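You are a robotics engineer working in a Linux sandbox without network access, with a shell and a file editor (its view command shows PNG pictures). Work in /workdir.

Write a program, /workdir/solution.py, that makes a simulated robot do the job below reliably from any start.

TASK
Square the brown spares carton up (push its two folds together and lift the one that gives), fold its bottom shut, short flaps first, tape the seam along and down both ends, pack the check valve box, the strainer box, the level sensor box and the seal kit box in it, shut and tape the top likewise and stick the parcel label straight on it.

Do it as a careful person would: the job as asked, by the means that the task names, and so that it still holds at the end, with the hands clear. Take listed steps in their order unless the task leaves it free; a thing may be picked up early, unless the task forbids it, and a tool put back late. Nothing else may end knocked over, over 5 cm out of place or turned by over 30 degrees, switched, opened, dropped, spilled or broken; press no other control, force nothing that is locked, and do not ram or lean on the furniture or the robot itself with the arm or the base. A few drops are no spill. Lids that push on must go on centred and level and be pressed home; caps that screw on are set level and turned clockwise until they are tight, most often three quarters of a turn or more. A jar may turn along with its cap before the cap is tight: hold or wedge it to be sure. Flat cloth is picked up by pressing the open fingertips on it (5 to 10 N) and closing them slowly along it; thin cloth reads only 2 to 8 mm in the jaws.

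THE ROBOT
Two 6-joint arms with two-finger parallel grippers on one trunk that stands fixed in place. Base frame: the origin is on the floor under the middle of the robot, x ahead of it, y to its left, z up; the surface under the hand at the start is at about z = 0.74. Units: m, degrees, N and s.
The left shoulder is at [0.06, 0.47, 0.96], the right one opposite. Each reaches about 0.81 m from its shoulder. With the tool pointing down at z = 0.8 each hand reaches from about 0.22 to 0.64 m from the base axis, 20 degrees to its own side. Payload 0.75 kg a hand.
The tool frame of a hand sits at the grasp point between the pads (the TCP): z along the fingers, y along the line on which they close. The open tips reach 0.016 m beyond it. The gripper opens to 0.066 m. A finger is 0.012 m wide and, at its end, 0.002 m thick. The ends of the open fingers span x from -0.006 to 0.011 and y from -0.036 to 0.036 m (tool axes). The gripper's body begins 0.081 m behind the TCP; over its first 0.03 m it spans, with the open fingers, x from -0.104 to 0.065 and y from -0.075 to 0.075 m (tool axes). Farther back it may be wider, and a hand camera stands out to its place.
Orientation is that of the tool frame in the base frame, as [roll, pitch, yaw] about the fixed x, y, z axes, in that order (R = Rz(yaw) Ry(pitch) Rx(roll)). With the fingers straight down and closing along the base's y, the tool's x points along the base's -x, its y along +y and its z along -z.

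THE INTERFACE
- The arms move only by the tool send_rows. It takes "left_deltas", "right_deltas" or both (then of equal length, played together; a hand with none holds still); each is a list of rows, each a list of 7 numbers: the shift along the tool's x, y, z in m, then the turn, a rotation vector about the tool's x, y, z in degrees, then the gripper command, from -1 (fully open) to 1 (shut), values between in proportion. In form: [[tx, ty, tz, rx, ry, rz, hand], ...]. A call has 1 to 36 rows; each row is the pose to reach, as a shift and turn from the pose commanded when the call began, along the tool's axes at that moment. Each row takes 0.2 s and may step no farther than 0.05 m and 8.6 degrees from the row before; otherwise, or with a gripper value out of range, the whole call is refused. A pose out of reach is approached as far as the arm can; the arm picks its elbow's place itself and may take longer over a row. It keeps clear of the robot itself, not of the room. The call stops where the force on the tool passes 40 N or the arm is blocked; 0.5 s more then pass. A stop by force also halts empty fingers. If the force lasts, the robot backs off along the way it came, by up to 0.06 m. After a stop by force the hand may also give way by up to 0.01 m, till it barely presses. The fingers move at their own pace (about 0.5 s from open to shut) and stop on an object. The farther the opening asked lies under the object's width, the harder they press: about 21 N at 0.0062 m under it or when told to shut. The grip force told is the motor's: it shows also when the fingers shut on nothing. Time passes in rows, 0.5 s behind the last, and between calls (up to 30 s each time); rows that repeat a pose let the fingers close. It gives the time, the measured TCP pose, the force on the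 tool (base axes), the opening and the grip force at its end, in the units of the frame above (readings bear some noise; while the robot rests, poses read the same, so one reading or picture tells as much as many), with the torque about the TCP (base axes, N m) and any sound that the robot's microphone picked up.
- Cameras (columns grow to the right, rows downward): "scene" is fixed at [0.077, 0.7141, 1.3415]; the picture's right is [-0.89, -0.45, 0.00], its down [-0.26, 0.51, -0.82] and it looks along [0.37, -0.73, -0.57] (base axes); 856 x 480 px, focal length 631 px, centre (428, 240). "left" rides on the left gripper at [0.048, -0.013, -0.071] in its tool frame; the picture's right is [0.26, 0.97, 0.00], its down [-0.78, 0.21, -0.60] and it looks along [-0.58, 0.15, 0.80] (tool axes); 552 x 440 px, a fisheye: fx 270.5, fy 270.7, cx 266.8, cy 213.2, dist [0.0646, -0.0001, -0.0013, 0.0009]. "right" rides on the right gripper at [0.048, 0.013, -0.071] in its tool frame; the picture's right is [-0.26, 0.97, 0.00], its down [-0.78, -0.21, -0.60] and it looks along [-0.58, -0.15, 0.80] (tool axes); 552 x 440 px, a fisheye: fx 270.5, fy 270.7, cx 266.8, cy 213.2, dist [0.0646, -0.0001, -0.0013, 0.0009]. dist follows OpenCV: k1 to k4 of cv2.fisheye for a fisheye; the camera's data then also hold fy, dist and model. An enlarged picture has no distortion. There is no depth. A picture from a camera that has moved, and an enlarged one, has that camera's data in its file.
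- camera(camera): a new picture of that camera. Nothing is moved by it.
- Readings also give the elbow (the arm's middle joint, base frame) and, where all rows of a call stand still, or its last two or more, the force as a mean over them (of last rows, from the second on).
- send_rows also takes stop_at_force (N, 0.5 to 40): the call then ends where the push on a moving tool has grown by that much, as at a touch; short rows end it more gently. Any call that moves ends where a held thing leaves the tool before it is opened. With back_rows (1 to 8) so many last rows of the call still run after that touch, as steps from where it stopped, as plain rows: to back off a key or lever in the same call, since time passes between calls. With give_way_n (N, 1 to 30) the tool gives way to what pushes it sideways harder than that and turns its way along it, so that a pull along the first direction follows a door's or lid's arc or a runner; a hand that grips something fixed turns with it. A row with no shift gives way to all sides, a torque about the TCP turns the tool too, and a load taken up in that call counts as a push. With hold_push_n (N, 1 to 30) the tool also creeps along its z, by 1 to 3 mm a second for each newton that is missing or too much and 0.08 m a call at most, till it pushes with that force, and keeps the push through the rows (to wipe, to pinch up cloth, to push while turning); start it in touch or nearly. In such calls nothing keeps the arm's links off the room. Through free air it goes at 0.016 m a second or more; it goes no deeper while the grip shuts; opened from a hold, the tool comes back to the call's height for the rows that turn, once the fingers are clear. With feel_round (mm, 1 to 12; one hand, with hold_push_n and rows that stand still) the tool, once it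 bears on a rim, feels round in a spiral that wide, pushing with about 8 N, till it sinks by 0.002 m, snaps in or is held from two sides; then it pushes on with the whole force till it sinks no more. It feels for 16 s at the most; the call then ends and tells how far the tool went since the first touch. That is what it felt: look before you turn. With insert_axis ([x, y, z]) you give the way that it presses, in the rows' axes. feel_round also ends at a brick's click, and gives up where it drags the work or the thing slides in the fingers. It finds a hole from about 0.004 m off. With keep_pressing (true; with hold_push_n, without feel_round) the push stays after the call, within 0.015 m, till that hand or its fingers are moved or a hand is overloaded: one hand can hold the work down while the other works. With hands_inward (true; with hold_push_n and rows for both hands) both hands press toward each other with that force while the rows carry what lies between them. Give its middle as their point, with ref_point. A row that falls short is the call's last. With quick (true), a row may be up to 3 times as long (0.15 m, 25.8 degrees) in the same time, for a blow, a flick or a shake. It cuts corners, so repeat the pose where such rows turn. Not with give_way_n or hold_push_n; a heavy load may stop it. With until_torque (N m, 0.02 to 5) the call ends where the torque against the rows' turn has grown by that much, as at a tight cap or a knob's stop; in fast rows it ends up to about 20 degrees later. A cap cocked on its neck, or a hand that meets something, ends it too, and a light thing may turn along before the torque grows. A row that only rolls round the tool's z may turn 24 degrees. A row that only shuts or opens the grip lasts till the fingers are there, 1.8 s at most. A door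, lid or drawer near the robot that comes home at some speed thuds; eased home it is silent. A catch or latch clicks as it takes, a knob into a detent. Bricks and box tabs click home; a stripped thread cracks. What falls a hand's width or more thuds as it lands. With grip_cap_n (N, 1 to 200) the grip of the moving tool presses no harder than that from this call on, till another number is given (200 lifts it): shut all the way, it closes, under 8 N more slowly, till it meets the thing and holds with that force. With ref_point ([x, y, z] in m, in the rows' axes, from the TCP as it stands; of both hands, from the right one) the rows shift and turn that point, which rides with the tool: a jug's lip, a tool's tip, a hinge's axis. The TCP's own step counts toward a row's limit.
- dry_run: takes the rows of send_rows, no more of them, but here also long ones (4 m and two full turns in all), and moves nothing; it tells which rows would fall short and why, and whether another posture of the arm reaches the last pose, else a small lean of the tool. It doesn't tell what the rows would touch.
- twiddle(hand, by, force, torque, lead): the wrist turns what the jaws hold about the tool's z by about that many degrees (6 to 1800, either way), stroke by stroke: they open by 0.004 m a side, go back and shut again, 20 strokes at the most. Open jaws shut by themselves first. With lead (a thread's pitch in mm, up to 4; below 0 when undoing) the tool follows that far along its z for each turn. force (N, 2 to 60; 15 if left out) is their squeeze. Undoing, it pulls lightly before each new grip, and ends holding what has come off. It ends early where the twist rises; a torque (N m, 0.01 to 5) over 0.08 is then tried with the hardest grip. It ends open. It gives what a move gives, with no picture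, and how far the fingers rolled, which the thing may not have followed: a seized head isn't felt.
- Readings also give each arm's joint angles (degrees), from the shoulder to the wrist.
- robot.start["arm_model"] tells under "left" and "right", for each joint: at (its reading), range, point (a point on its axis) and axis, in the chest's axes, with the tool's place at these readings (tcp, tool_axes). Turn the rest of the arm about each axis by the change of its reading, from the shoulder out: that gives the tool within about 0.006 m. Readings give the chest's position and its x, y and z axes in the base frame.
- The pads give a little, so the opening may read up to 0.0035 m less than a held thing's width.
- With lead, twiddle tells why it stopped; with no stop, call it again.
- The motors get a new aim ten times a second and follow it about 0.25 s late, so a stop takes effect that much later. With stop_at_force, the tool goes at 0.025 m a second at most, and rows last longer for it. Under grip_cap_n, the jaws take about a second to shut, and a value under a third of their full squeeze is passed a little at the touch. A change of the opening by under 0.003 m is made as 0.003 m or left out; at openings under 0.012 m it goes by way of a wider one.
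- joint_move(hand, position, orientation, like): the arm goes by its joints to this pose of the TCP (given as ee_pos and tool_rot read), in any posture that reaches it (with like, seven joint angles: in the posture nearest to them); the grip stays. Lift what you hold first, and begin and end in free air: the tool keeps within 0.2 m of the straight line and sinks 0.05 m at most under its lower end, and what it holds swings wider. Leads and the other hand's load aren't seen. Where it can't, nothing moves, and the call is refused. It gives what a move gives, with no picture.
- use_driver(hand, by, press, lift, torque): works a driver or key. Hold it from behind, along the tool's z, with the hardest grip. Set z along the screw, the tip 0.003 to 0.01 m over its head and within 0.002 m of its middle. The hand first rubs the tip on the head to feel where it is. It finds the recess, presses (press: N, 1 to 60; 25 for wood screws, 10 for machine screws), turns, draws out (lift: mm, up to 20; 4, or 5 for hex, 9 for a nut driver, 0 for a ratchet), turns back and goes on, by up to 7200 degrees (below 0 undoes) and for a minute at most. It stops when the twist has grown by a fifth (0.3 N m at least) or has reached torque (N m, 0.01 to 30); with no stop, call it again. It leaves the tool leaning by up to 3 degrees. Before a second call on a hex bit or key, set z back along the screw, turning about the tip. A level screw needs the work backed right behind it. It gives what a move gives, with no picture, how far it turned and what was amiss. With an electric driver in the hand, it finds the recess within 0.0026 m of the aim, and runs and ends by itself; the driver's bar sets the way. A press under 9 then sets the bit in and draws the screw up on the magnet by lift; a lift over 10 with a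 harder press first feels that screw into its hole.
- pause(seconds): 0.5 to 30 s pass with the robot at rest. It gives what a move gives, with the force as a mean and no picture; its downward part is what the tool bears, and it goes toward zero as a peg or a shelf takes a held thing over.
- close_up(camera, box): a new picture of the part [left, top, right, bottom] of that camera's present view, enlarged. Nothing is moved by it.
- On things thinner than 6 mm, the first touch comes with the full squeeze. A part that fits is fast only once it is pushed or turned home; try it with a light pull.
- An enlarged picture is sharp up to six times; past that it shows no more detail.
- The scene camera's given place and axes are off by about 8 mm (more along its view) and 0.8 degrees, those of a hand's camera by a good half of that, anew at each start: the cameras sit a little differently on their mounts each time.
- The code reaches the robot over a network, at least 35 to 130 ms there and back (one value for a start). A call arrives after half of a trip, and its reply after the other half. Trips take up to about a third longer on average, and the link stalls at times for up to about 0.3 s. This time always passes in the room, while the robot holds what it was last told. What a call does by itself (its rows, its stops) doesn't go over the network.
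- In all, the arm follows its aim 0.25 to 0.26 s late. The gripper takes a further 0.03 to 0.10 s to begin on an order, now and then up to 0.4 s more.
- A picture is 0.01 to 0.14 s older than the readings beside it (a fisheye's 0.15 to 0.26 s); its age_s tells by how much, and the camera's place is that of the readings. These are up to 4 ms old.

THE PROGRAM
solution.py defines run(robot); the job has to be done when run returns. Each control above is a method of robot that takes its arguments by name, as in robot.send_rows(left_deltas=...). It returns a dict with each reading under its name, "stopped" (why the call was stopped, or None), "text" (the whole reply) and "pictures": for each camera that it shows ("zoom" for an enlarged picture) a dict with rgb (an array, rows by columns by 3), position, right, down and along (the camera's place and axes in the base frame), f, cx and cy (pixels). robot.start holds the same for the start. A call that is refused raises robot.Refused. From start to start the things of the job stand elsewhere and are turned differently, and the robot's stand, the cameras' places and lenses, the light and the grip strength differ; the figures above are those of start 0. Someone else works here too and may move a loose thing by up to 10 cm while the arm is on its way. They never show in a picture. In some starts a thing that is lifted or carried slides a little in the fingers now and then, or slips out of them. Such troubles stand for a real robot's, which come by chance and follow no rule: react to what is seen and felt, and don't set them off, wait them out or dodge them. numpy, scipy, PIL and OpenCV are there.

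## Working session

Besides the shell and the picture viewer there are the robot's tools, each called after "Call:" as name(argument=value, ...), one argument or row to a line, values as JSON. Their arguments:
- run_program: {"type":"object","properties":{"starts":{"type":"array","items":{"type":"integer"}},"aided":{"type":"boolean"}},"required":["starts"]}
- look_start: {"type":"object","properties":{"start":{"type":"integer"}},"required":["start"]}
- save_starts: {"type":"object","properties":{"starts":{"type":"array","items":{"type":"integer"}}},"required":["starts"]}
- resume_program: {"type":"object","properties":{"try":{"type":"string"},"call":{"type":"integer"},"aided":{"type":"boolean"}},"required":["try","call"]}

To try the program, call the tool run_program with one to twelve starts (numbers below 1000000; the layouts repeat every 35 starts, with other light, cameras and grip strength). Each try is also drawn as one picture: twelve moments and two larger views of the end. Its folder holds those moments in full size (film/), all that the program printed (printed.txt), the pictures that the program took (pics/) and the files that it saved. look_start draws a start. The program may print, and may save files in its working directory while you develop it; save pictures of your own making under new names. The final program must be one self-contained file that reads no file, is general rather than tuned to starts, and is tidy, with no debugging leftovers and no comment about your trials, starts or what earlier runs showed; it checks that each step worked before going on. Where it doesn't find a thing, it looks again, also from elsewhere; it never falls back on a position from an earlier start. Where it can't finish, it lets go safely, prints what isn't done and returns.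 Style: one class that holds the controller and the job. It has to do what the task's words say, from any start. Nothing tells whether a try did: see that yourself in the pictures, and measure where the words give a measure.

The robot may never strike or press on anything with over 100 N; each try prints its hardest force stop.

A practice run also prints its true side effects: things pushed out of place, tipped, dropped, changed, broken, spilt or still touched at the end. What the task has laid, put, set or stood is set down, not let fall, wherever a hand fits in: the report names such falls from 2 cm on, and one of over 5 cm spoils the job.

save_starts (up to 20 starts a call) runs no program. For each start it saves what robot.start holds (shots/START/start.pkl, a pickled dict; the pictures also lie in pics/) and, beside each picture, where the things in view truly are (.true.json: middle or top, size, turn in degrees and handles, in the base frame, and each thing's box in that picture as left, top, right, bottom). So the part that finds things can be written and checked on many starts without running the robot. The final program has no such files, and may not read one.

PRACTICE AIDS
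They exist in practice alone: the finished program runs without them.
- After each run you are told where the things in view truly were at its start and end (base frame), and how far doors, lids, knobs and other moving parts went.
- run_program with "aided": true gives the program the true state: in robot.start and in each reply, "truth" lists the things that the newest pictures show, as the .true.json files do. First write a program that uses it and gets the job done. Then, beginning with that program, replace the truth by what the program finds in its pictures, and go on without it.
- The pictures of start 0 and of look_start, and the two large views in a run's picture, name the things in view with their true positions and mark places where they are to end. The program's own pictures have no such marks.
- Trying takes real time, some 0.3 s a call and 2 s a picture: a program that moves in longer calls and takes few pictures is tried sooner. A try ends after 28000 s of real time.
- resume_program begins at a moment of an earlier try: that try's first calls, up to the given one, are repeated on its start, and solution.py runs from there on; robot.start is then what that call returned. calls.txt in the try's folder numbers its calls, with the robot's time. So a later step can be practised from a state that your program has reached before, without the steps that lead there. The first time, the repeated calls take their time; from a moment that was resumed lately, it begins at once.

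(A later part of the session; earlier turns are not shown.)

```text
truly, parts that move: brown spares carton left bottom flap turns from 90 (shut) to 0 (open) degrees: 0 at the start, 0 to 141.5 on the way, 89.7 at the end; brown spares carton front bottom flap turns from 90 (shut) to 0 (open) degrees: 0 at the start, -0.8 to 90.3 on the way, 90 at the end; brown spares carton left wall turns from 90 (shut) to 0 (open) degrees: 2 at the start, 2 to 135 on the way, 89.8 at the end; brown spares carton back bottom flap turns from 90 (shut) to 0 (open) degrees: 0 at the start, -13.7 to 90.3 on the way, 90 at the end; brown spares carton back wall turns from 90 (shut) to 0 (open) degrees: 178 at the start, 45 to 178 on the way, 90.2 at the end; brown spares carton left top flap turns from 90 (shut) to 0 (open) degrees: 0 at the start, 0 to 142 on the way, 90 at the end; brown spares carton front top flap turns from 90 (shut) to 0 (open) degrees: 0 at the start, -73.1 to 90.3 on the way, 90.3 at the end; brown spares carton back top flap turns from 90 (shut) to 0 (open) degrees: 0 at the start, -71.9 to 90.3 on the way, 90.1 at the end

start 85: the program ran to its end; ended at 1532 s after 633 calls; force stops 1, the hardest at 40 N; side effects: none; picture: runs/067_start85/film.png
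truly, at the start (base frame, m): check valve box middle [0.343, -0.013, 0.757], turned -154.0 degrees; brown spares carton inside top [0.49, -0.136, 0.818], turned -93.0 degrees; strainer box middle [0.408, 0.089, 0.76], turned 13.0 degrees; level sensor box middle [0.506, 0.102, 0.755], turned -96.0 degrees; seal kit box middle [0.356, 0.27, 0.754], turned 72.0 degrees; parcel label middle [0.609, 0.097, 0.815], turned -80.0 degrees; brown spares carton front bottom flap middle [0.446, -0.134, 0.742], turned to 0.0 degrees (shut 90.0, open 0.0); brown spares carton back bottom flap middle [0.439, -0.283, 0.751], turned to 0.0 degrees (shut 90.0, open 0.0); brown spares carton left bottom flap middle [0.452, -0.099, 0.748], turned to 0.0 degrees (shut 90.0, open 0.0); brown spares carton right bottom flap middle [0.441, -0.319, 0.744], turned to -0.0 degrees (shut 90.0, open 0.0); brown spares carton back wall middle [0.525, -0.287, 0.751], turned to 178.0 degrees (shut 90.0, open 0.0); brown spares carton left wall middle [0.534, -0.103, 0.748], turned to 2.0 degrees (shut 90.0, open 0.0); brown spares carton right wall middle [0.523, -0.323, 0.744], turned to 2.0 degrees (shut 90.0, open 0.0); brown spares carton front top flap middle [0.618, -0.142, 0.742], turned to 0.0 degrees (shut 90.0, open 0.0); brown spares carton left top flap middle [0.616, -0.106, 0.748], turned to 0.0 degrees (shut 90.0, open 0.0); brown spares carton back top flap middle [0.611, -0.291, 0.751], turned to 0.0 degrees (shut 90.0, open 0.0)
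truly, at the end (base frame, m): brown spares carton middle [0.43, -0.18, 0.79], turned -51.0 degrees; brown spares carton inside top [0.37, -0.228, 0.748], turned -51.0 degrees; strainer box middle [0.337, -0.242, 0.765], turned -51.0 degrees; level sensor box middle [0.387, -0.301, 0.762], turned -48.0 degrees; seal kit box middle [0.437, -0.261, 0.761], turned -53.0 degrees; parcel label middle [0.385, -0.21, 0.84], turned -142.0 degrees; brown spares carton right top flap middle [0.416, -0.287, 0.834], turned to 90.2 degrees (shut 90.0, open 0.0); brown spares carton back top flap middle [0.341, -0.254, 0.838], turned to 90.0 degrees (shut 90.0, open 0.0); brown spares carton right wall middle [0.441, -0.316, 0.79], turned to 89.0 degrees (shut 90.0, open 0.0); brown spares carton back wall middle [0.311, -0.278, 0.79], turned to 91.0 degrees (shut 90.0, open 0.0); blue tape gun middle [0.505, -0.509, 0.769], turned 25.0 degrees; brown spares carton front top flap middle [0.4, -0.204, 0.838], turned to 90.3 degrees (shut 90.0, open 0.0)
truly, parts that move: brown spares carton front bottom flap turns from 90 (shut) to 0 (open) degrees: 0 at the start, -0.9 to 90.3 on the way, 90 at the end; brown spares carton back bottom flap turns from 90 (shut) to 0 (open) degrees: 0 at the start, -13.3 to 90.4 on the way, 90 at the end; brown spares carton left bottom flap turns from 90 (shut) to 0 (open) degrees: 0 at the start, 0 to 145.3 on the way, 89.7 at the end; brown spares carton right bottom flap turns from 90 (shut) to 0 (open) degrees: -0 at the start, -0 to 143.3 on the way, 89.7 at the end; brown spares carton back wall turns from 90 (shut) to 0 (open) degrees: 178 at the start, 45 to 178 on the way, 91 at the end; brown spares carton left wall turns from 90 (shut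) to 0 (open) degrees: 2 at the start, 2 to 135 on the way, 89 at the end; brown spares carton right wall turns from 90 (shut) to 0 (open) degrees: 2 at the start, 2 to 135 on the way, 89 at the end; brown spares carton front top flap turns from 90 (shut) to 0 (open) degrees: 0 at the start, -72.5 to 90.4 on the way, 90.3 at the end
Trouble: the check valve is no longer where it was.
Trouble: left hand out of reach, approached as far as the arm can.

start 102: the program ran to its end; ended at 1140 s after 542 calls; force stops 0; side effects: none; picture: runs/067_start102/film.png
truly, at the start (base frame, m): check valve box middle [0.339, -0.056, 0.757], turned 148.0 degrees; brown spares carton inside top [0.458, -0.214, 0.818], turned -102.0 degrees; strainer box middle [0.445, 0.133, 0.76], turned -38.0 degrees; level sensor box middle [0.432, 0.035, 0.755], turned 4.0 degrees; seal kit box middle [0.343, 0.179, 0.754], turned -126.0 degrees; parcel label middle [0.537, 0.104, 0.815], turned -92.0 degrees; brown spares carton left bottom flap middle [0.426, -0.171, 0.748], turned to 0.0 degrees (shut 90.0, open 0.0); brown spares carton front bottom flap middle [0.414, -0.204, 0.742], turned to 0.0 degrees (shut 90.0, open 0.0); brown spares carton back bottom flap middle [0.382, -0.351, 0.751], turned to 0.0 degrees (shut 90.0, open 0.0); brown spares carton left wall middle [0.506, -0.189, 0.748], turned to 2.0 degrees (shut 90.0, open 0.0); brown spares carton right bottom flap middle [0.378, -0.386, 0.744], turned to -0.0 degrees (shut 90.0, open 0.0); brown spares carton back wall middle [0.466, -0.369, 0.751], turned to 178.0 degrees (shut 90.0, open 0.0); brown spares carton right wall middle [0.459, -0.404, 0.744], turned to 2.0 degrees (shut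 90.0, open 0.0); brown spares carton left top flap middle [0.587, -0.207, 0.748], turned to 0.0 degrees (shut 90.0, open 0.0); brown spares carton front top flap middle [0.583, -0.242, 0.742], turned to 0.0 degrees (shut 90.0, open 0.0); brown spares carton back top flap middle [0.551, -0.388, 0.751], turned to 0.0 degrees (shut 90.0, open 0.0)
truly, at the end (base frame, m): brown spares carton middle [0.434, -0.031, 0.79], turned -80.0 degrees; check valve box middle [0.386, -0.038, 0.763], turned 100.0 degrees; brown spares carton inside top [0.358, -0.044, 0.748], turned -80.0 degrees; strainer box middle [0.32, -0.039, 0.766], turned -79.0 degrees; level sensor box middle [0.336, -0.115, 0.762], turned -78.0 degrees; seal kit box middle [0.481, 0.277, 0.767], turned -5.0 degrees; parcel label middle [0.537, 0.104, 0.815], turned -92.0 degrees; brown spares carton left top flap middle [0.339, 0.064, 0.872], turned to 0.0 degrees (shut 90.0, open 0.0); brown spares carton right top flap middle [0.378, -0.156, 0.872], turned to 0.0 degrees (shut 90.0, open 0.0); brown spares carton front top flap middle [0.458, -0.026, 0.867], turned to -40.2 degrees (shut 90.0, open 0.0); label feeder middle [0.563, 0.103, 0.777], turned -92.0 degrees; brown spares carton left wall middle [0.339, 0.064, 0.79], turned to 88.1 degrees (shut 90.0, open 0.0); brown spares carton right wall middle [0.378, -0.156, 0.79], turned to 88.1 degrees (shut 90.0, open 0.0); blue tape gun middle [0.487, -0.588, 0.769], turned 11.0 degrees; brown spares carton left bottom flap middle [0.347, 0.026, 0.745], turned to 89.7 degrees (shut 90.0, open 0.0); brown spares carton back top flap middle [0.257, -0.067, 0.866], turned to -43.3 degrees (shut 90.0, open 0.0)
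truly, parts that move: brown spares carton left bottom flap turns from 90 (shut) to 0 (open) degrees: 0 at the start, 0 to 146.9 on the way, 89.7 at the end; brown spares carton front bottom flap turns from 90 (shut) to 0 (open) degrees: 0 at the start, -0.1 to 90.3 on the way, 90 at the end; brown spares carton back bottom flap turns from 90 (shut) to 0 (open) degrees: 0 at the start, -13.6 to 90.3 on the way, 90 at the end; brown spares carton left wall turns from 90 (shut) to 0 (open) degrees: 2 at the start, 2 to 135 on the way, 88.1 at the end; brown spares carton right bottom flap turns from 90 (shut) to 0 (open) degrees: -0 at the start, -0 to 145.2 on the way, 89.7 at the end; brown spares carton back wall turns from 90 (shut) to 0 (open) degrees: 178 at the start, 45 to 178 on the way, 91.9 at the end; brown spares carton right wall turns from 90 (shut) to 0 (open) degrees: 2 at the start, 2 to 135 on the way, 88.1 at the end; brown spares carton left top flap turns from 90 (shut) to 0 (open) degrees: 0 at the start, 0 to 0 on the way, 0 at the end
Trouble: the level sensor box did not get to its place.
Trouble: the seal kit box did not get to its place.
Trouble: the seal kit is nowhere to be seen.
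Trouble: the seal kit is nowhere to be seen.
Trouble: the seal kit is nowhere to be seen.
Trouble: the seal kit is nowhere to be seen.

start 89: the program ran to its end; ended at 1286 s after 547 calls; force stops 0; side effects: none; picture: runs/067_start89/film.png
truly, at the start (base frame, m): check valve box middle [0.399, 0.026, 0.757], turned 174.0 degrees; brown spares carton inside top [0.468, -0.125, 0.818], turned -90.0 degrees; strainer box middle [0.384, 0.181, 0.76], turned 132.0 degrees; level sensor box middle [0.559, 0.066, 0.755], turned -58.0 degrees; seal kit box middle [0.53, 0.169, 0.754], turned -127.0 degrees; parcel label middle [0.66, 0.13, 0.815], turned -90.0 degrees; brown spares carton front bottom flap middle [0.424, -0.125, 0.742], turned to 0.0 degrees (shut 90.0, open 0.0); brown spares carton left bottom flap middle [0.428, -0.09, 0.748], turned to 0.0 degrees (shut 90.0, open 0.0); brown spares carton back bottom flap middle [0.424, -0.275, 0.751], turned to 0.0 degrees (shut 90.0, open 0.0); brown spares carton left wall middle [0.51, -0.09, 0.748], turned to 2.0 degrees (shut 90.0, open 0.0); brown spares carton back wall middle [0.51, -0.275, 0.751], turned to 178.0 degrees (shut 90.0, open 0.0); brown spares carton left top flap middle [0.592, -0.09, 0.748], turned to 0.0 degrees (shut 90.0, open 0.0); brown spares carton front top flap middle [0.596, -0.125, 0.742], turned to 0.0 degrees (shut 90.0, open 0.0); brown spares carton back top flap middle [0.596, -0.275, 0.751], turned to 0.0 degrees (shut 90.0, open 0.0)
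truly, at the end (base frame, m): brown spares carton middle [0.456, -0.17, 0.79], turned -52.0 degrees; level sensor box middle [0.413, -0.286, 0.762], turned 129.0 degrees; seal kit box middle [0.465, -0.25, 0.761], turned 127.0 degrees; parcel label middle [0.412, -0.198, 0.84], turned -142.0 degrees; brown spares carton right top flap middle [0.442, -0.277, 0.834], turned to 90.0 degrees (shut 90.0, open 0.0); brown spares carton back top flap middle [0.368, -0.244, 0.838], turned to 90.0 degrees (shut 90.0, open 0.0); brown spares carton back wall middle [0.338, -0.268, 0.79], turned to 91.2 degrees (shut 90.0, open 0.0); brown spares carton right wall middle [0.466, -0.307, 0.79], turned to 88.8 degrees (shut 90.0, open 0.0)
truly, parts that move: brown spares carton front bottom flap turns from 90 (shut) to 0 (open) degrees: 0 at the start, 0 to 90.3 on the way, 90 at the end; brown spares carton left bottom flap turns from 90 (shut) to 0 (open) degrees: 0 at the start, 0 to 144.7 on the way, 89.7 at the end; brown spares carton back bottom flap turns from 90 (shut) to 0 (open) degrees: 0 at the start, -12.4 to 90.3 on the way, 90 at the end; brown spares carton left wall turns from 90 (shut) to 0 (open) degrees: 2 at the start, 2 to 135 on the way, 88.8 at the end; brown spares carton back wall turns from 90 (shut) to 0 (open) degrees: 178 at the start, 45 to 178 on the way, 91.2 at the end; brown spares carton left top flap turns from 90 (shut) to 0 (open) degrees: 0 at the start, 0 to 146.6 on the way, 90 at the end; brown spares carton front top flap turns from 90 (shut) to 0 (open) degrees: 0 at the start, -71.5 to 90.3 on the way, 90.3 at the end; brown spares carton back top flap turns from 90 (shut) to 0 (open) degrees: 0 at the start, -73.5 to 90.3 on the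 way, 90 at the end
Trouble: the level sensor is no longer where it was.
```

```bash
cd /workdir; W=135 ./lg2 067_start62 '== pack' 'FAILED' | grep -v "ins 0\|^ lag" | head -24; echo ---88; W=135 ./lg2 067_start88 'places' 'FAILED' | grep -v "^ lag" | tail -n +12| head -24; echo ---102;  W=135 ./lg2 067_start102 '== splay' 'FAILED' | head -60
```

```text
== pack tries 1 call 379 t 906 wall 992
 [383] carto clo 59 mv 0,1,-0 err 4,2,1,1 form [-1, -48, -44, 0] w89 B././90/90 T-41/-42/0/0
 [397] carto ins 71 mv -2,-2,-0 err 3,-1,-3,1 form [-1, -50, -44, 86] w89 B90/90/90/90 T-41/-42/87/83
== shortst tries 1 call 397 t 971 wall 1059
 [401] carto clo 52/40/28/27/28/15/28/12/11/25/11/11 mv 2,3,0 err 5,2,-2,1 form [-1, -42, -42, 86] w89 B././90/90 T-41/-42/87/83
 STOP 412 fold_lon18 stopped in row 8 (left hand): the force on the tool passed its limit at 40 N (the readings are from after the 
 STOP 414 fold_lon21 stopped in row 1 (left hand): the arm was blocked; the commanded pose is now the measured one
 TROUBLE 414 stopped in row 1 (left hand): the arm was blocked; the commanded pose  ['shut_and2128', 'fold_lon1576', 'both1011']
 STOP 422 withdraw5 stopped in row 4 (left hand): the held thing left the tool; the commanded pose is now the measured one
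 [428] carto ins 7/6/5/17/5/2/17/5/7/3/11/4 NO form [-1, -42, -42, 86] w88 B90/./90/90 T35/12/87/84
 [432] carto ins 4/5/4/23/5/3/22/5/9/5/11/5 NO form [-1, -42, -42, 86] w88 B./90/90/90 T35/12/87/84
 [441] carto ins 1/1/1/7/28/4/11/25/3/10/6/12 mv 64,23,-17 err 4,6,0,2 form [-1, -42, -42, 86] w88 B90/90/90/. T35/12/87/84
 [445] carto ins 25/18/11/25/4/5/18/4/3/11/4/4 NO form [-1, -42, -42, 86] w88 B90/90/90/90 T35/12/87/84
 TROUBLE 445 the carton is nowhere to be seen ['is_taped1996', 'inspect1197']
 [449] gun ins 70 mv 1,-0,0 err 9,5,-0,1
 [452] carto clo 23/29/23/24/12/22/19/14/21/17/14/14 NO form [-1, -42, -42, 86] w88 B90/90/./90 T35/12/87/84
 [456] carto ins 22/16/9/22/5/3/16/4/2/8/6/1 NO form [-1, -42, -42, 86] w88 B90/90/90/90 T35/12/87/84
 [460] carto ins 28/23/14/28/4/5/23/5/6/10/5/5 NO form [-1, -42, -42, 86] w88 B90/90/./90 T35/12/87/84
 [468] carto ins 30/28/25/12/14/5/8/13/6/5/7/4 mv -0,-2,-1 err 4,3,0,1 form [-1, -42, -42, 86] w88 B90/90/90/. T35/12/87/84
 [472] carto ins 23/18/10/24/5/5/17/3/3/10/4/4 NO form [-1, -42, -42, 86] w88 B90/90/90/90 T35/12/87/84
 TROUBLE 472 the carton is nowhere to be seen ['shut_and2126', 'fold_sho1533', 'fetch_ca1497']
 [478] carto ins 23/17/9/23/4/3/17/2/3/9/2/2 NO form [-1, -42, -42, 86] w88 B./90/90/90 T35/12/87/84
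 [482] carto ins 27/22/14/27/5/4/22/5/3/9/4/7 NO form [-1, -42, -42, 86] w88 B90/90/./90 T35/12/87/84
 [490] carto ins 30/27/24/28/6/6/25/5/1/4/6/9 mv 0,-1,0 err 4,3,0,1 form [-1, -42, -42, 86] w88 B90/90/90/. T35/12/87/84
---88
 [116] carto clo 29/33/0/4/44/41/9/20/32/34/1/0/29/4/26/1 mv 17,-67,-1 err 13,-62,-0,-1 form [69] w92 B0/0/-0/0 T./0/-0/.
 [120] carto ins 84 mv 0,-1,0 err -3,4,4,1 form [92] w92 B0/0/-0/0 T./0/-0/-0
 STOP 127 stand_up25 stopped in row 10 (left hand): the force on the tool passed its limit at 40 N (the readings are from after the
 STOP 128 stand_up25 stopped in row 7 (left hand): the force on the tool passed its limit at 40 N (the readings are from after the 
 TROUBLE 128 stopped in row 7 (left hand): the force on the tool passed its limit a ['stand_tu2111', 'stand_up1469', 'glide2296']
 STOP 131 withdraw2 stopped in row 5 (left hand): the force on the tool passed its limit at 40 N (the readings are from after the 
 STOP 132 withdraw2 stopped in row 5 (left hand): the force on the tool passed its limit at 40 N (the readings are from after the 
 [137] carto ins 89 mv 8,8,-3 err -3,5,5,0 form [92] w92 B1/0/1/0 T./0/-0/-0
 [141] carto ins 87 mv -1,-0,0 err -4,4,4,1 form [92] w92 B./0/1/0 T./0/-0/-0
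 [144] carto clo 29/6/43/9/26/2/2/6 mv 8,-77,0 err 5,-72,-0,1 form [68] w92 B1/0/1/0 T./0/-0/.
 [148] carto ins 86 mv 0,0,-0 err -4,5,5,0 form [92] w92 B1/0/1/0 T./0/-0/-0
 STOP 154 stand_up25 stopped in row 13 (left hand): the force on the tool passed its limit at 40 N (the readings are from after the
 STOP 155 stand_up25 stopped in row 5 (left hand): the force on the tool passed its limit at 40 N (the readings are from after the 
 TROUBLE 155 stopped in row 5 (left hand): the force on the tool passed its limit a ['stand_tu2111', 'stand_up1469', 'glide2296']
 STOP 158 withdraw2 stopped in row 6 (left hand): the force on the tool passed its limit at 40 N (the readings are from after the 
 [164] carto ins 71 mv 35,-17,-9 err -5,1,3,0 form [92] w92 B-3/-7/1/0 T./0/-0/-0
 [168] carto ins 75 mv 1,0,-0 err -4,1,4,0 form [92] w92 B./-7/1/0 T./0/-0/-0
 TROUBLE 169 the right hand cannot work at [ 0.143 -0.268  0.932] ['stand_tu2111', 'stand_up1460', 'fetch_ca1497']
 [175] carto ins 76 mv -0,-0,-0 err -4,1,4,0 form [92] w92 B-3/-7/1/0 T./0/-0/-0
 [179] carto ins 75 mv 0,-0,-0 err -4,0,4,-0 form [92] w92 B./-7/1/0 T./0/-0/-0
 TROUBLE 180 the right hand cannot work at [ 0.143 -0.268  0.932] ['stand_tu2111', 'stand_up1460', 'fetch_ca1497']
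 [186] carto ins 74 mv -0,1,-0 err -5,1,2,-0 form [92] w92 B-3/-7/1/0 T./0/-0/-0
 [190] carto ins 77 mv -0,-0,0 err -5,1,3,0 form [92] w92 B./-7/1/0 T./0/-0/-0
 TROUBLE 191 the right hand cannot work at [ 0.143 -0.268  0.932] ['stand_tu2111', 'stand_up1460', 'fetch_ca1497']
---102
== splay tries 1 call 304 t 734 wall 768
 [307] carto ins 76 mv -0,2,-0 err 1,4,2,0 form [-2, -45, -43, 2] w88 B90/90/90/. T-40/-43/0/0
 [309] check clo 75 mv -0,-2,-0 err 7,-0,1,0
 [312] check con 67 mv -0,-0,-0 err 7,-0,-1,0
 lag take_b 1
 lag releas 2
 [324] carto ins 74 mv 1,-1,0 err 2,3,2,1 form [-2, -44, -43, 2] w88 B90/90/90/. T-40/-43/0/0
 [326] strai clo 62 mv -1,1,1 err -5,-2,-1,0
 [329] strai con 57 mv 1,1,0 err -5,-1,-2,0
 lag take_b 1
 lag releas 0
 [341] carto ins 70 mv 0,1,-0 err 2,4,2,0 form [-2, -44, -43, 2] w88 B90/90/90/. T-40/-43/0/0
 [343] level clo 60 mv 1,-3,-1 err -4,4,-2,0
 [345] level con 55 mv 2,0,0 err -2,4,-3,0
 lag take_b 2
 lag releas 25
 TROUBLE 356 the level sensor box did not get to its place ['pack_box2148', 'pack1774', 'release_1669']
 lag releas 3
 [373] carto ins 75 mv -2,-1,0 err 1,3,-0,1 form [-2, -47, -43, 0] w88 B90/90/90/90 T-40/-43/0/0
 [373] in check True
 [373] in strai True
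 [381] level is_ 62 mv 1,-1,-1 err 7,-1,-1,-1
 [381] seal  is_ 36 mv -1,1,-0 err 4,-0,-1,0
 [384] level ins 53 mv -2,2,-2 err 5,1,-3,-3
 [386] carto ins 69 mv 1,2,-0 err 1,5,2,0 form [-2, -45, -43, 2] w88 B90/90/90/. T-40/-43/0/0
 [388] level clo 62 mv 1,-1,3 err 6,-0,-1,0
 [391] level con 60 mv 1,1,-0 err 7,0,-3,0
 lag take_b 2
 lag releas 3
 [407] seal  ins 43 mv 1,-3,0 err 6,-3,-2,1
 [409] carto ins 66 mv -0,-0,0 err 1,4,3,0 form [-2, -44, -43, 2] w88 B90/90/90/. T-40/-43/0/0
 [411] seal  clo 38 mv 0,1,-0 err 6,-2,-2,1
 [415] seal  con 44 mv -1,1,0 err 4,-2,-2,1
 lag take_b 1
 lag releas 32
 TROUBLE 427 the seal kit box did not get to its place ['pack_box2148', 'pack1774', 'release_1669']
 lag releas 26
 [446] carto ins 70 mv -1,-1,-0 err 0,3,2,0 form [-2, -47, -42, 1] w88 B90/90/90/90 T-40/-43/0/0
 [446] in check True
 [446] in strai True
 [446] in level True
 [454] seal  is_ 3/0/0/0 NO
 [454] in seal  False
 [457] seal  ins 2/7/3/2 NO
 [459] seal  ins 2/7/4/3 NO
 [463] seal  ins 3/0/0/0 NO
 TROUBLE 463 the seal kit is nowhere to be seen ['pack_box2148', 'pack1755', 'inspect1197']
 [468] carto ins 71 mv 0,0,0 err 1,3,-0,0 form [-2, -48, -42, 0] w88 B90/90/90/90 T-40/-43/0/0
 [468] in check True
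 [468] in strai True
 [468] in level True
 [476] seal  is_ 2/0/0/0 NO
 [476] in seal  False
 [479] seal  ins 2/8/4/7 NO
 [481] seal  ins 2/7/4/2 NO
 [485] seal  ins 3/0/0/0 NO
 TROUBLE 485 the seal kit is nowhere to be seen ['pack_box2148', 'pack1755', 'inspect1197']
 [490] carto ins 71 mv -0,-1,0 err 0,2,-1,0 form [-2, -49, -42, 0] w88 B90/90/90/90 T-40/-43/0/0
 [490] in check True
 [490] in strai True
```

```bash
cd /workdir && cat src/35_find.py src/30_look.py; ./pm 067_start102 3 0.7 409 415 446 457 459 463
```

```text
    def sighting(self, hand, target, distance, axes):
        """The tool pose from which the hand's camera sees a point over the fingertips."""
        return tool_at(target, axes, self.mount[hand][:3, 3] + unit((-0.36, 0, 0.93)) * distance)

    def look_at(self, hand, target, distance, toward=None, tilts=(10, 25, 40)):
        toward = heading(SHOULDER[hand] - target) if toward is None else toward
        views = [(far, tilt, swing) for far in (1, 1.25) for tilt in tilts for swing in (0, -25, 25)]
        ways = [[self.sighting(hand, target, distance * far, leaning(tilt, toward + swing, "under"))]
                for far, tilt, swing in views]
        costs = [far + abs(tilt - tilts[0]) / 60 + abs(swing) / 80 for far, tilt, swing in views]
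        self.approach(hand, *ways, gap=JAW, costs=costs, without=())
        return self.look(hand)

    def overview(self, hands):
        """Pictures of the table from high up."""
        views = []
        for hand in hands:
            for x in (0.3, 0.49):
                self.approach(hand, [pose((x, 0.28 * SIDE[hand] - 0.08, 1.08), leaning(0, 180, "under"))], gap=JAW)
                views.append(self.look(hand))
        return views

    def varied_views(self, hand, target, count=6):
        """Pictures of a point from postures that differ as much as can be."""
        tools = [self.sighting(hand, target, distance, leaning(tilt, toward) @ rz(roll))
                 for tilt, distance in ((10, 0.36), (25, 0.25), (35, 0.45), (45, 0.33), (60, 0.27), (60, 0.45))
                 for toward in range(0, 360, 30) for roll in range(0, 360, 60)]
        options = np.array([q for tool in tools if tool[0, 3] > 0.22 for q, in postures(hand, [tool])
                            if abs(q[3]) < 110 and q[0] > -5 and q[2] < 135 and strain(q[None]) < 0.1
                            and self.room(hand, q).min() > 0.02])
        chosen, weights, views = [self.goal[hand]], vec(1, 2, 2, 0.5, 1, 0.4), []
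        for _ in range(count):
            chosen.append(options[cdist(options * weights, chosen * weights).min(1).argmax()])
        del chosen[0]
        while chosen:
            self.travel(hand, chosen.pop(np.abs(chosen - self.goal[hand]).max(1).argmin()))
            views.append(self.look(hand))
        return views

    # ---- finding things

    @property
    def carton(self):
        return self.things["carton"]

    def note(self, name, frame, form=None):
        """Notes where a thing is, and the room that it takes. A form is a shape followed by its values."""
        self.things[name], self.forms[name] = frame, form or self.forms[name]
        corners = np.vstack([carry(own, CORNERS * half) for own, half, _ in built(self.forms[name])])
        self.blocks[name] = [block(frame @ own, low, high)
                             for own, low, high in BULK.get(name, [(pose(), corners.min(0), corners.max(0))])]

    def expect_carton(self, frame, form, mishaps=()):
        """Notes how the carton should be after a step, and the other forms that it may have taken."""
        self.note("carton", frame, form)
        self.mishaps["carton"] = list(mishaps)

    def judge(self, name, guess, form, views):
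        """Fits a thing to the pictures from a guess (x, y, yaw). Gives how well they agree, its frame and its form."""
        (shape, *values), (_, height, step) = form, MODELS[name]

        def parts(x, y, yaw, rise, *values):
            return placed(on_table(x, y, yaw, height + rise), shape(*values))

        nearest = min(np.linalg.norm(view["pose"][:3, 3] - on_table(*guess, height)[:3, 3]) for view in views)
        reaches = [reach for reach in (24, 12, 6) if reach < 6 or reach * nearest < 400 * step] + [4, 3]
        values, met, _ = fit(parts, (*guess, 0, *values), (step, step, 8, 0.003, *FORM_LEEWAY.get(shape, ())), views, reaches)
        return (met * cover(skin(parts(*values), step / 2), pose(), views)[0],
                on_table(*values[:3], height + values[3]), (shape, *values[4:]))

    def recognise(self, name, views, anywhere=False, least=None):
        """Searches pictures for a thing, near its last place or anywhere. Notes it and tells if it was found."""
        (_, height, step), last = MODELS[name], self.things.get(name)
        area, yaws = grid((0.2, -0.85), (0.9, 0.65), step), np.arange(0, 360, 15.0)
        if last is not None and not anywhere:
            area = area[np.linalg.norm(area[:, :2] - last[:2, 3], axis=1) < 0.13]
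        if name in ("carton", "leaflet"):
            yaws = np.arange(-45, 46, 7.5) + (90 * (name == "carton") if last is None else yaw_of(last))
        others, level = self.obstacles((name, *BOXES, "gun", "table", "unknown")), area + UP * (TABLE + 0.005)
        area = area[(distances([self.tabletop], level)[0] < 0) & (distances(others, level).min(0) > 0.008)]
        fits = [(0, 0, None, None)]
        for searching in (True,) if last is None else (False, True):
            for form in dict.fromkeys([self.forms[name], *self.mishaps[name]]):
                if max(one[0] for one in fits) < 1.6 * LEAST_MATCH[name]:
                    guesses = search(built(form), height, views, area, yaws, step) if searching else [place_of(last)]
                    for match, frame, fitted in (self.judge(name, guess, form, views) for guess in guesses):
                        surprise = last is not None and (apart(last, frame) > 0.03 or form[0] != self.forms[name][0])
                        fits.append((match, match * (0.8 if surprise else 1), frame, fitted))
        fits = [one[1:] for one in fits if one[0] > (least or LEAST_MATCH[name])]
        if fits:
            self.note(name, *max(fits, key=lambda one: one[0])[1:])
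        return bool(fits)

    def inspect(self, name, *hands):
        """Finds a thing from places that show it well. If it is gone, looks closely at what is most like it."""
        for distance, lost in ((1, name not in self.things), (1.4, False), (1, True)):
            if lost and not self.recognise(name, self.overview(hands), anywhere=True, least=0.06):
                break
            corners = np.vstack([carry(inv(frame), CORNERS * half) for frame, half in self.blocks[name]])
            radius = np.linalg.norm(corners - corners.mean(0), axis=1).max()
            views = [self.look_at(hand, corners.mean(0), distance * (0.17 + radius)) for hand in hands]
            if self.recognise(name, views):
                return views
        raise Trouble(f"the {name} is nowhere to be seen")

    def confirm(self, name, hand):
        """A last look at a thing from close by."""
        expected, seen = self.things[name], self.recognise(name, [self.look(hand)])
        if apart(expected, self.things[name]) > 0.015 or not (seen or self.tries):
            raise Trouble(f"the {name} is no longer where it was")

    def close_in(self, name, hands, approach):
        """Approaches a thing and looks at it again. If it is not found where expected, inspects it and begins anew."""
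        for _ in range(4):
            expected, form, result = self.things[name], self.forms[name], approach()
            if self.recognise(name, [self.look(hand) for hand in hands]) and apart(expected, self.things[name]) < 0.018:
                return result
            self.note(name, expected, form)
            self.inspect(name, *(SIDE if name == "carton" else hands))
            if apart(expected, self.things[name]) < 0.012:
                return approach()
        raise Trouble(f"the {name} does not stay in its place")

    def outline_table(self, views):
        cells = grid((0.1, -1), (1.1, 0.8), 0.008) + UP * TABLE
        green = np.array([likeness(tints_at(view, project(view, cells[None]))[0], 0) for view in views])
        cells = cells[np.nansum(green, 0) > 0.5 * np.isfinite(green).sum(0) + 0.3]
        middle, size, yaw = cv2.minAreaRect(np.float32(cells[:, :2]))
        self.tabletop = block(on_table(*middle, yaw), (*-vec(*size) / 2, -1), (*vec(*size) / 2, 1))

    def survey(self):
        """Calibrates both arms on the flat carton, and finds the table's outline and all that lies on it."""
        self.blocks["unknown"] = [block(pose(), (0, -1, 0), (1, 1, TABLE + 0.08)), block(pose(), (0.62, -1, 0), (1, 1, 1.05))]
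        for _ in range(3):
            views = self.overview(SIDE)
            self.calibrate(views)
            self.outline_table(views)
            if not self.recognise("carton", views, anywhere=True, least=0.2):
                continue
            for hand in SIDE:
                self.park(OTHER[hand])
                views += self.varied_views(hand, carry(self.carton, (-0.075, 0, 0)))
            self.note("carton", self.calibrate(views, place_of(self.carton)))
            if self.judge("carton", place_of(self.carton), (flat_shape,), views)[0] > 0.65:
                break
        else:
            raise Trouble("the flat carton is not seen well enough to calibrate the arms")
        self.park("right")
        self.outline_table(views)
        for name in list(MODELS)[1:]:
            if not (self.recognise(name, views[:4], True) or self.recognise(name, views, True)):
                self.inspect(name, "left" if name in (*BOXES, "label") else "right")
        del self.blocks["unknown"]
    # ---- looking

    def look(self, hand):
        """A picture of a hand's camera, with what is needed to relate it to the room."""
        picture = self.call("camera", camera=hand)["pictures"][hand]
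        tints, q = tints_of(picture["rgb"]), self.read_joints(hand)
        if hand not in self.table_tint:
            green = (tints[..., 0] < 0.05) & (tints[..., 1] - tints[..., 0] > 0.25)
            self.table_tint[hand] = np.median(tints[green], axis=0)
        return self.posed({
            "hand": hand, "q": q, "torques": weight_torques(hand, q, self.load[hand]), "opening": self.opening(hand),
            "other": self.body(OTHER[hand], self.joints(OTHER[hand]))[0], "tints": tints - self.table_tint[hand],
            "focal": vec(picture["f"], picture["fy"]), "centre": vec(picture["cx"], picture["cy"]),
            "bend": [*picture["dist"][::-1], 1]})

    def camera_at(self, view, errors):
        """The camera's pose in the tool frame and in the room."""
        mount = self.mount[view["hand"]] @ nudge(errors[12:])
        return {**view, "mount": mount,
                "pose": forward(view["hand"], view["q"] + errors[:6] + errors[6:12] * view["torques"]) @ mount}

    def posed(self, view):
        """The view as the calibration now places it, with the robot's own fingers and other arm blanked out."""
        view = self.camera_at(view, self.errors[view["hand"]])
        own, hidden = {**view, "pose": view["mount"]}, np.zeros(view["tints"].shape[:2], np.uint8)
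        base = hand_points(0).reshape(2, -1, 3)[1, 2:10] + (0, view["opening"] / 2, 0)
        ahead = carry(inv(view["pose"]), view["other"])[:, 2] > 0.02
        shapes = [project(view, view["other"][ahead])] if ahead.any() else []
        for side in (-1, 1):
            shapes += [project(own, np.vstack([finger_outline(view["opening"], side), base[4:] * (1, side, 1)])),
                       project(own, base * (1, side, 1))]
        for shape in shapes:
            cv2.fillConvexPoly(hidden, cv2.convexHull(shape.astype(np.int32)), 1)
        rows, columns = np.indices(hidden.shape)
        hidden = cv2.dilate(hidden, np.ones((7, 7))) | (np.hypot(columns - view["centre"][0], rows - view["centre"][1]) > 305)
        view["shown"] = np.where(hidden[..., None], np.float32(np.nan), view["tints"])
        return view

    def calibrate(self, views, flat=None):
        """Finds the arms' errors from the fingers in the pictures, and from the flat carton (x, y, yaw) if given."""
        change = np.zeros(2 * len(ERRORS) + 3)
        change[:-3] = np.concatenate([(self.errors[hand] - ERRORS) / LEEWAY for hand in SIDE])

        def unpack(change):
            errors = dict(zip(SIDE, ERRORS + change[:-3].reshape(2, -1) * LEEWAY))
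            return errors, flat and on_table(*flat + change[-3:] * (0.05, 0.05, 10))

        for reach in (40, 20, 10, 4, 3) if flat else (25, 10, 4):
            frame = unpack(change)[1]
            fingers = [match_fingers(view, min(reach, 4) if flat else reach) for view in views]
            matches = [flat and match_edges(placed(frame, flat_shape()), view, reach) for view in views]

            def misses(change):
                errors, frame = unpack(change)
                parts, found = flat and placed(frame, flat_shape()), []
                for view, (points, pixels, across), match in zip(views, fingers, matches):
                    view = self.camera_at(view, errors[view["hand"]])
                    found.append(((project({**view, "pose": view["mount"]}, points) - pixels) * across).sum(1) / 2)
                    found += [edge_misses(parts, view, match)] if flat else []
                return np.concatenate(found)

            change = solve(misses, change, max(1, reach / 5))[0]
            self.errors, frame = unpack(change)
            views[:] = [self.posed(view) for view in views]
        return frame
```

View /workdir/tmp/m.png

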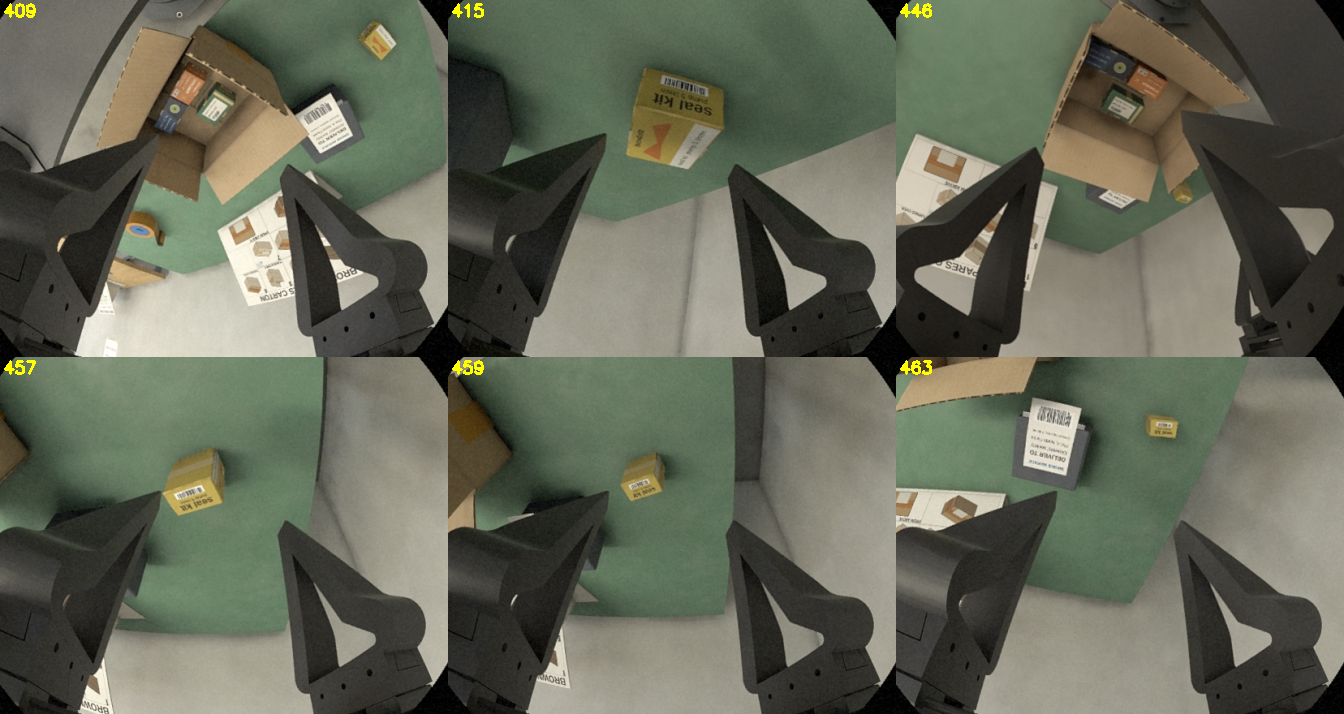

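```bash
cd /workdir && for s in 53 67 68 70 69 92 83 85 89; do echo "-- $s: $(grep '^==' runs/067_start$s/log.txt | awk '$4>1{printf "%s×%s ",$2,$4}') $(grep -A1 '== shortst' runs/067_start$s/log.txt | grep -o 'T[-0-9./]*$') fold: $(sed -n '/== shortst/,$p' runs/067_start$s/log.txt | grep 'lag fold_l' | awk '{printf "%s ",$3}') pack: $(sed -n '/== splay/,/== pack/p' runs/067_start$s/log.txt | grep 'lag releas' | awk '{printf "%s ",$3}')"; grep -E "STOP|TROUBLE|SHORT|thud|snap" runs/067_start$s/log.txt | grep -v "tape_sea.*snap" | sed 's/stopped in row//; s/the force on the tool passed its limit//; s/(the readings.*//; s/; the commanded.*//' | cut -c1-140; done
```

```text
-- 53: stand×2 tapeb×2  T-42/-42/88/83 fold: 6 8 8 11  pack: 1 1 1 4 
 STOP 127 stand_up25  11 (left hand):  at 40 N 
 STOP 128 stand_up25  4 (left hand):  at 40 N 
 TROUBLE 128  4 (left hand):  a ['stand_tu2111', 'stand_up1469', 'glide2296']
 STOP 131 withdraw2  5 (left hand):  at 40 N 
 STOP 191 fold_lon18  7 (left hand):  at 40 N 
 STOP 192 fold_lon18  4 (left hand): the arm was blocked
 TROUBLE 192  4 (left hand): the arm was blocked
 STOP 196 withdraw5  4 (right hand): the held thing left the tool
-- 67: square×2  T-40/-42/90/83 fold: 4 6 7 10  pack: 1 2 5 3 
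 TROUBLE 44 the seal kit is no longer where it was ['open_tub2096', 'clear_bo1742', 'move_box1732']
-- 68: tapeb×2 label×2  T-40/-37/81/83 fold: 5 8 8 10  pack: 10 11 13 11 
 STOP 230 tape_sea58  4 (right hand):  at 40 N 
 STOP 238 tape_sea62  3 (right hand):  at 40 N 
 STOP 239 tape_sea62  3 (right hand):  at 40 N 
 TROUBLE 239  3 (right hand):   ['shut_and2136', 'tape_sea1983', 'roll1946']
 ~ 247 over_gun11 1snap
 SHORT 638 look_at6 left  row 8 (row 8: the arm can't take that pose from this posture; short by 0.009 m and 2.0 deg
 SHORT 639 look_at6 left  row 1 (row 1: the arm can't take that pose from this posture; short by 0.03 m and 6.0 degr
 TROUBLE 639 left hand out of reach, approached as far as the arm can ['is_label2334', 'is_label2066', 'inspect1194']
 TROUBLE 656 the label is nowhere to be seen ['stick_la2030', 'peel_lab2016', 'line_up1007']
-- 70: tapet×2  T-44/-42/88/83 fold: 8 10 11 11  pack: 0 1 2 5 
 SHORT 386 fold_lon18 left  row 10 (row 10: the arm can't take that pose from this posture; short by 0.011 m and 3.0 d
 SHORT 387 fold_lon18 left  row 1 (row 1: the arm can't take that pose from this posture; short by 0.021 m and 4.0 deg
 TROUBLE 387 left hand out of reach, approached as far as the arm can ['shut_and2128', 'fold_lon1573', 'both1011']
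-- 69: lay×2  T-40/-41/87/83 fold: 4 5 6 10  pack: 1 1 4 5 
 STOP 211 tape_sea62  3 (right hand):  at 40 N 
 SHORT 234 lay_down16 left  row 16 (row 16: the arm can't take that pose from this posture; short by 0.005 m and 3.0 d
 SHORT 235 lay_down16 left  row 1 (row 1: the arm can't take that pose from this posture; short by 0.01 m and 4.0 degr
 TROUBLE 235 left hand out of reach, approached as far as the arm can ['lay_down1429', 'line_up1007', 'close_in1208']
-- 92: tapet×2  T-42/-41/88/83 fold: 5 7 8 11  pack: 2 1 2 1 6 
-- 83:  T-42/-41/86/84 fold: 4 5 6 8  pack: 1 9 3 2 
-- 85: square×3 tapeb×3  T-42/-40/91/84 fold: 7 11 13 17  pack: 2 3 6 3 
 TROUBLE 65 the check valve is no longer where it was ['open_tub2096', 'clear_bo1742', 'move_box1732']
 STOP 258 tape_sea62  4 (right hand):  at 40 N 
 SHORT 275 fold_lon12 left  row 15 (row 15: the arm can't take that pose from this posture; short by 0.006 m and 6.0 d
 SHORT 276 fold_lon12 left  row 1 (row 1: the arm can't take that pose from this posture; short by 0.006 m and 5.0 deg
 TROUBLE 276 left hand out of reach, approached as far as the arm can ['shut_and2128', 'fold_lon1567', 'line_up1007']
-- 89: pack×2  T-41/-42/89/83 fold: 7 11 11 13  pack: 2 5 9 2 5 
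 TROUBLE 349 the level sensor is no longer where it was ['pack_box2148', 'pack1759', 'take_box1654']
```

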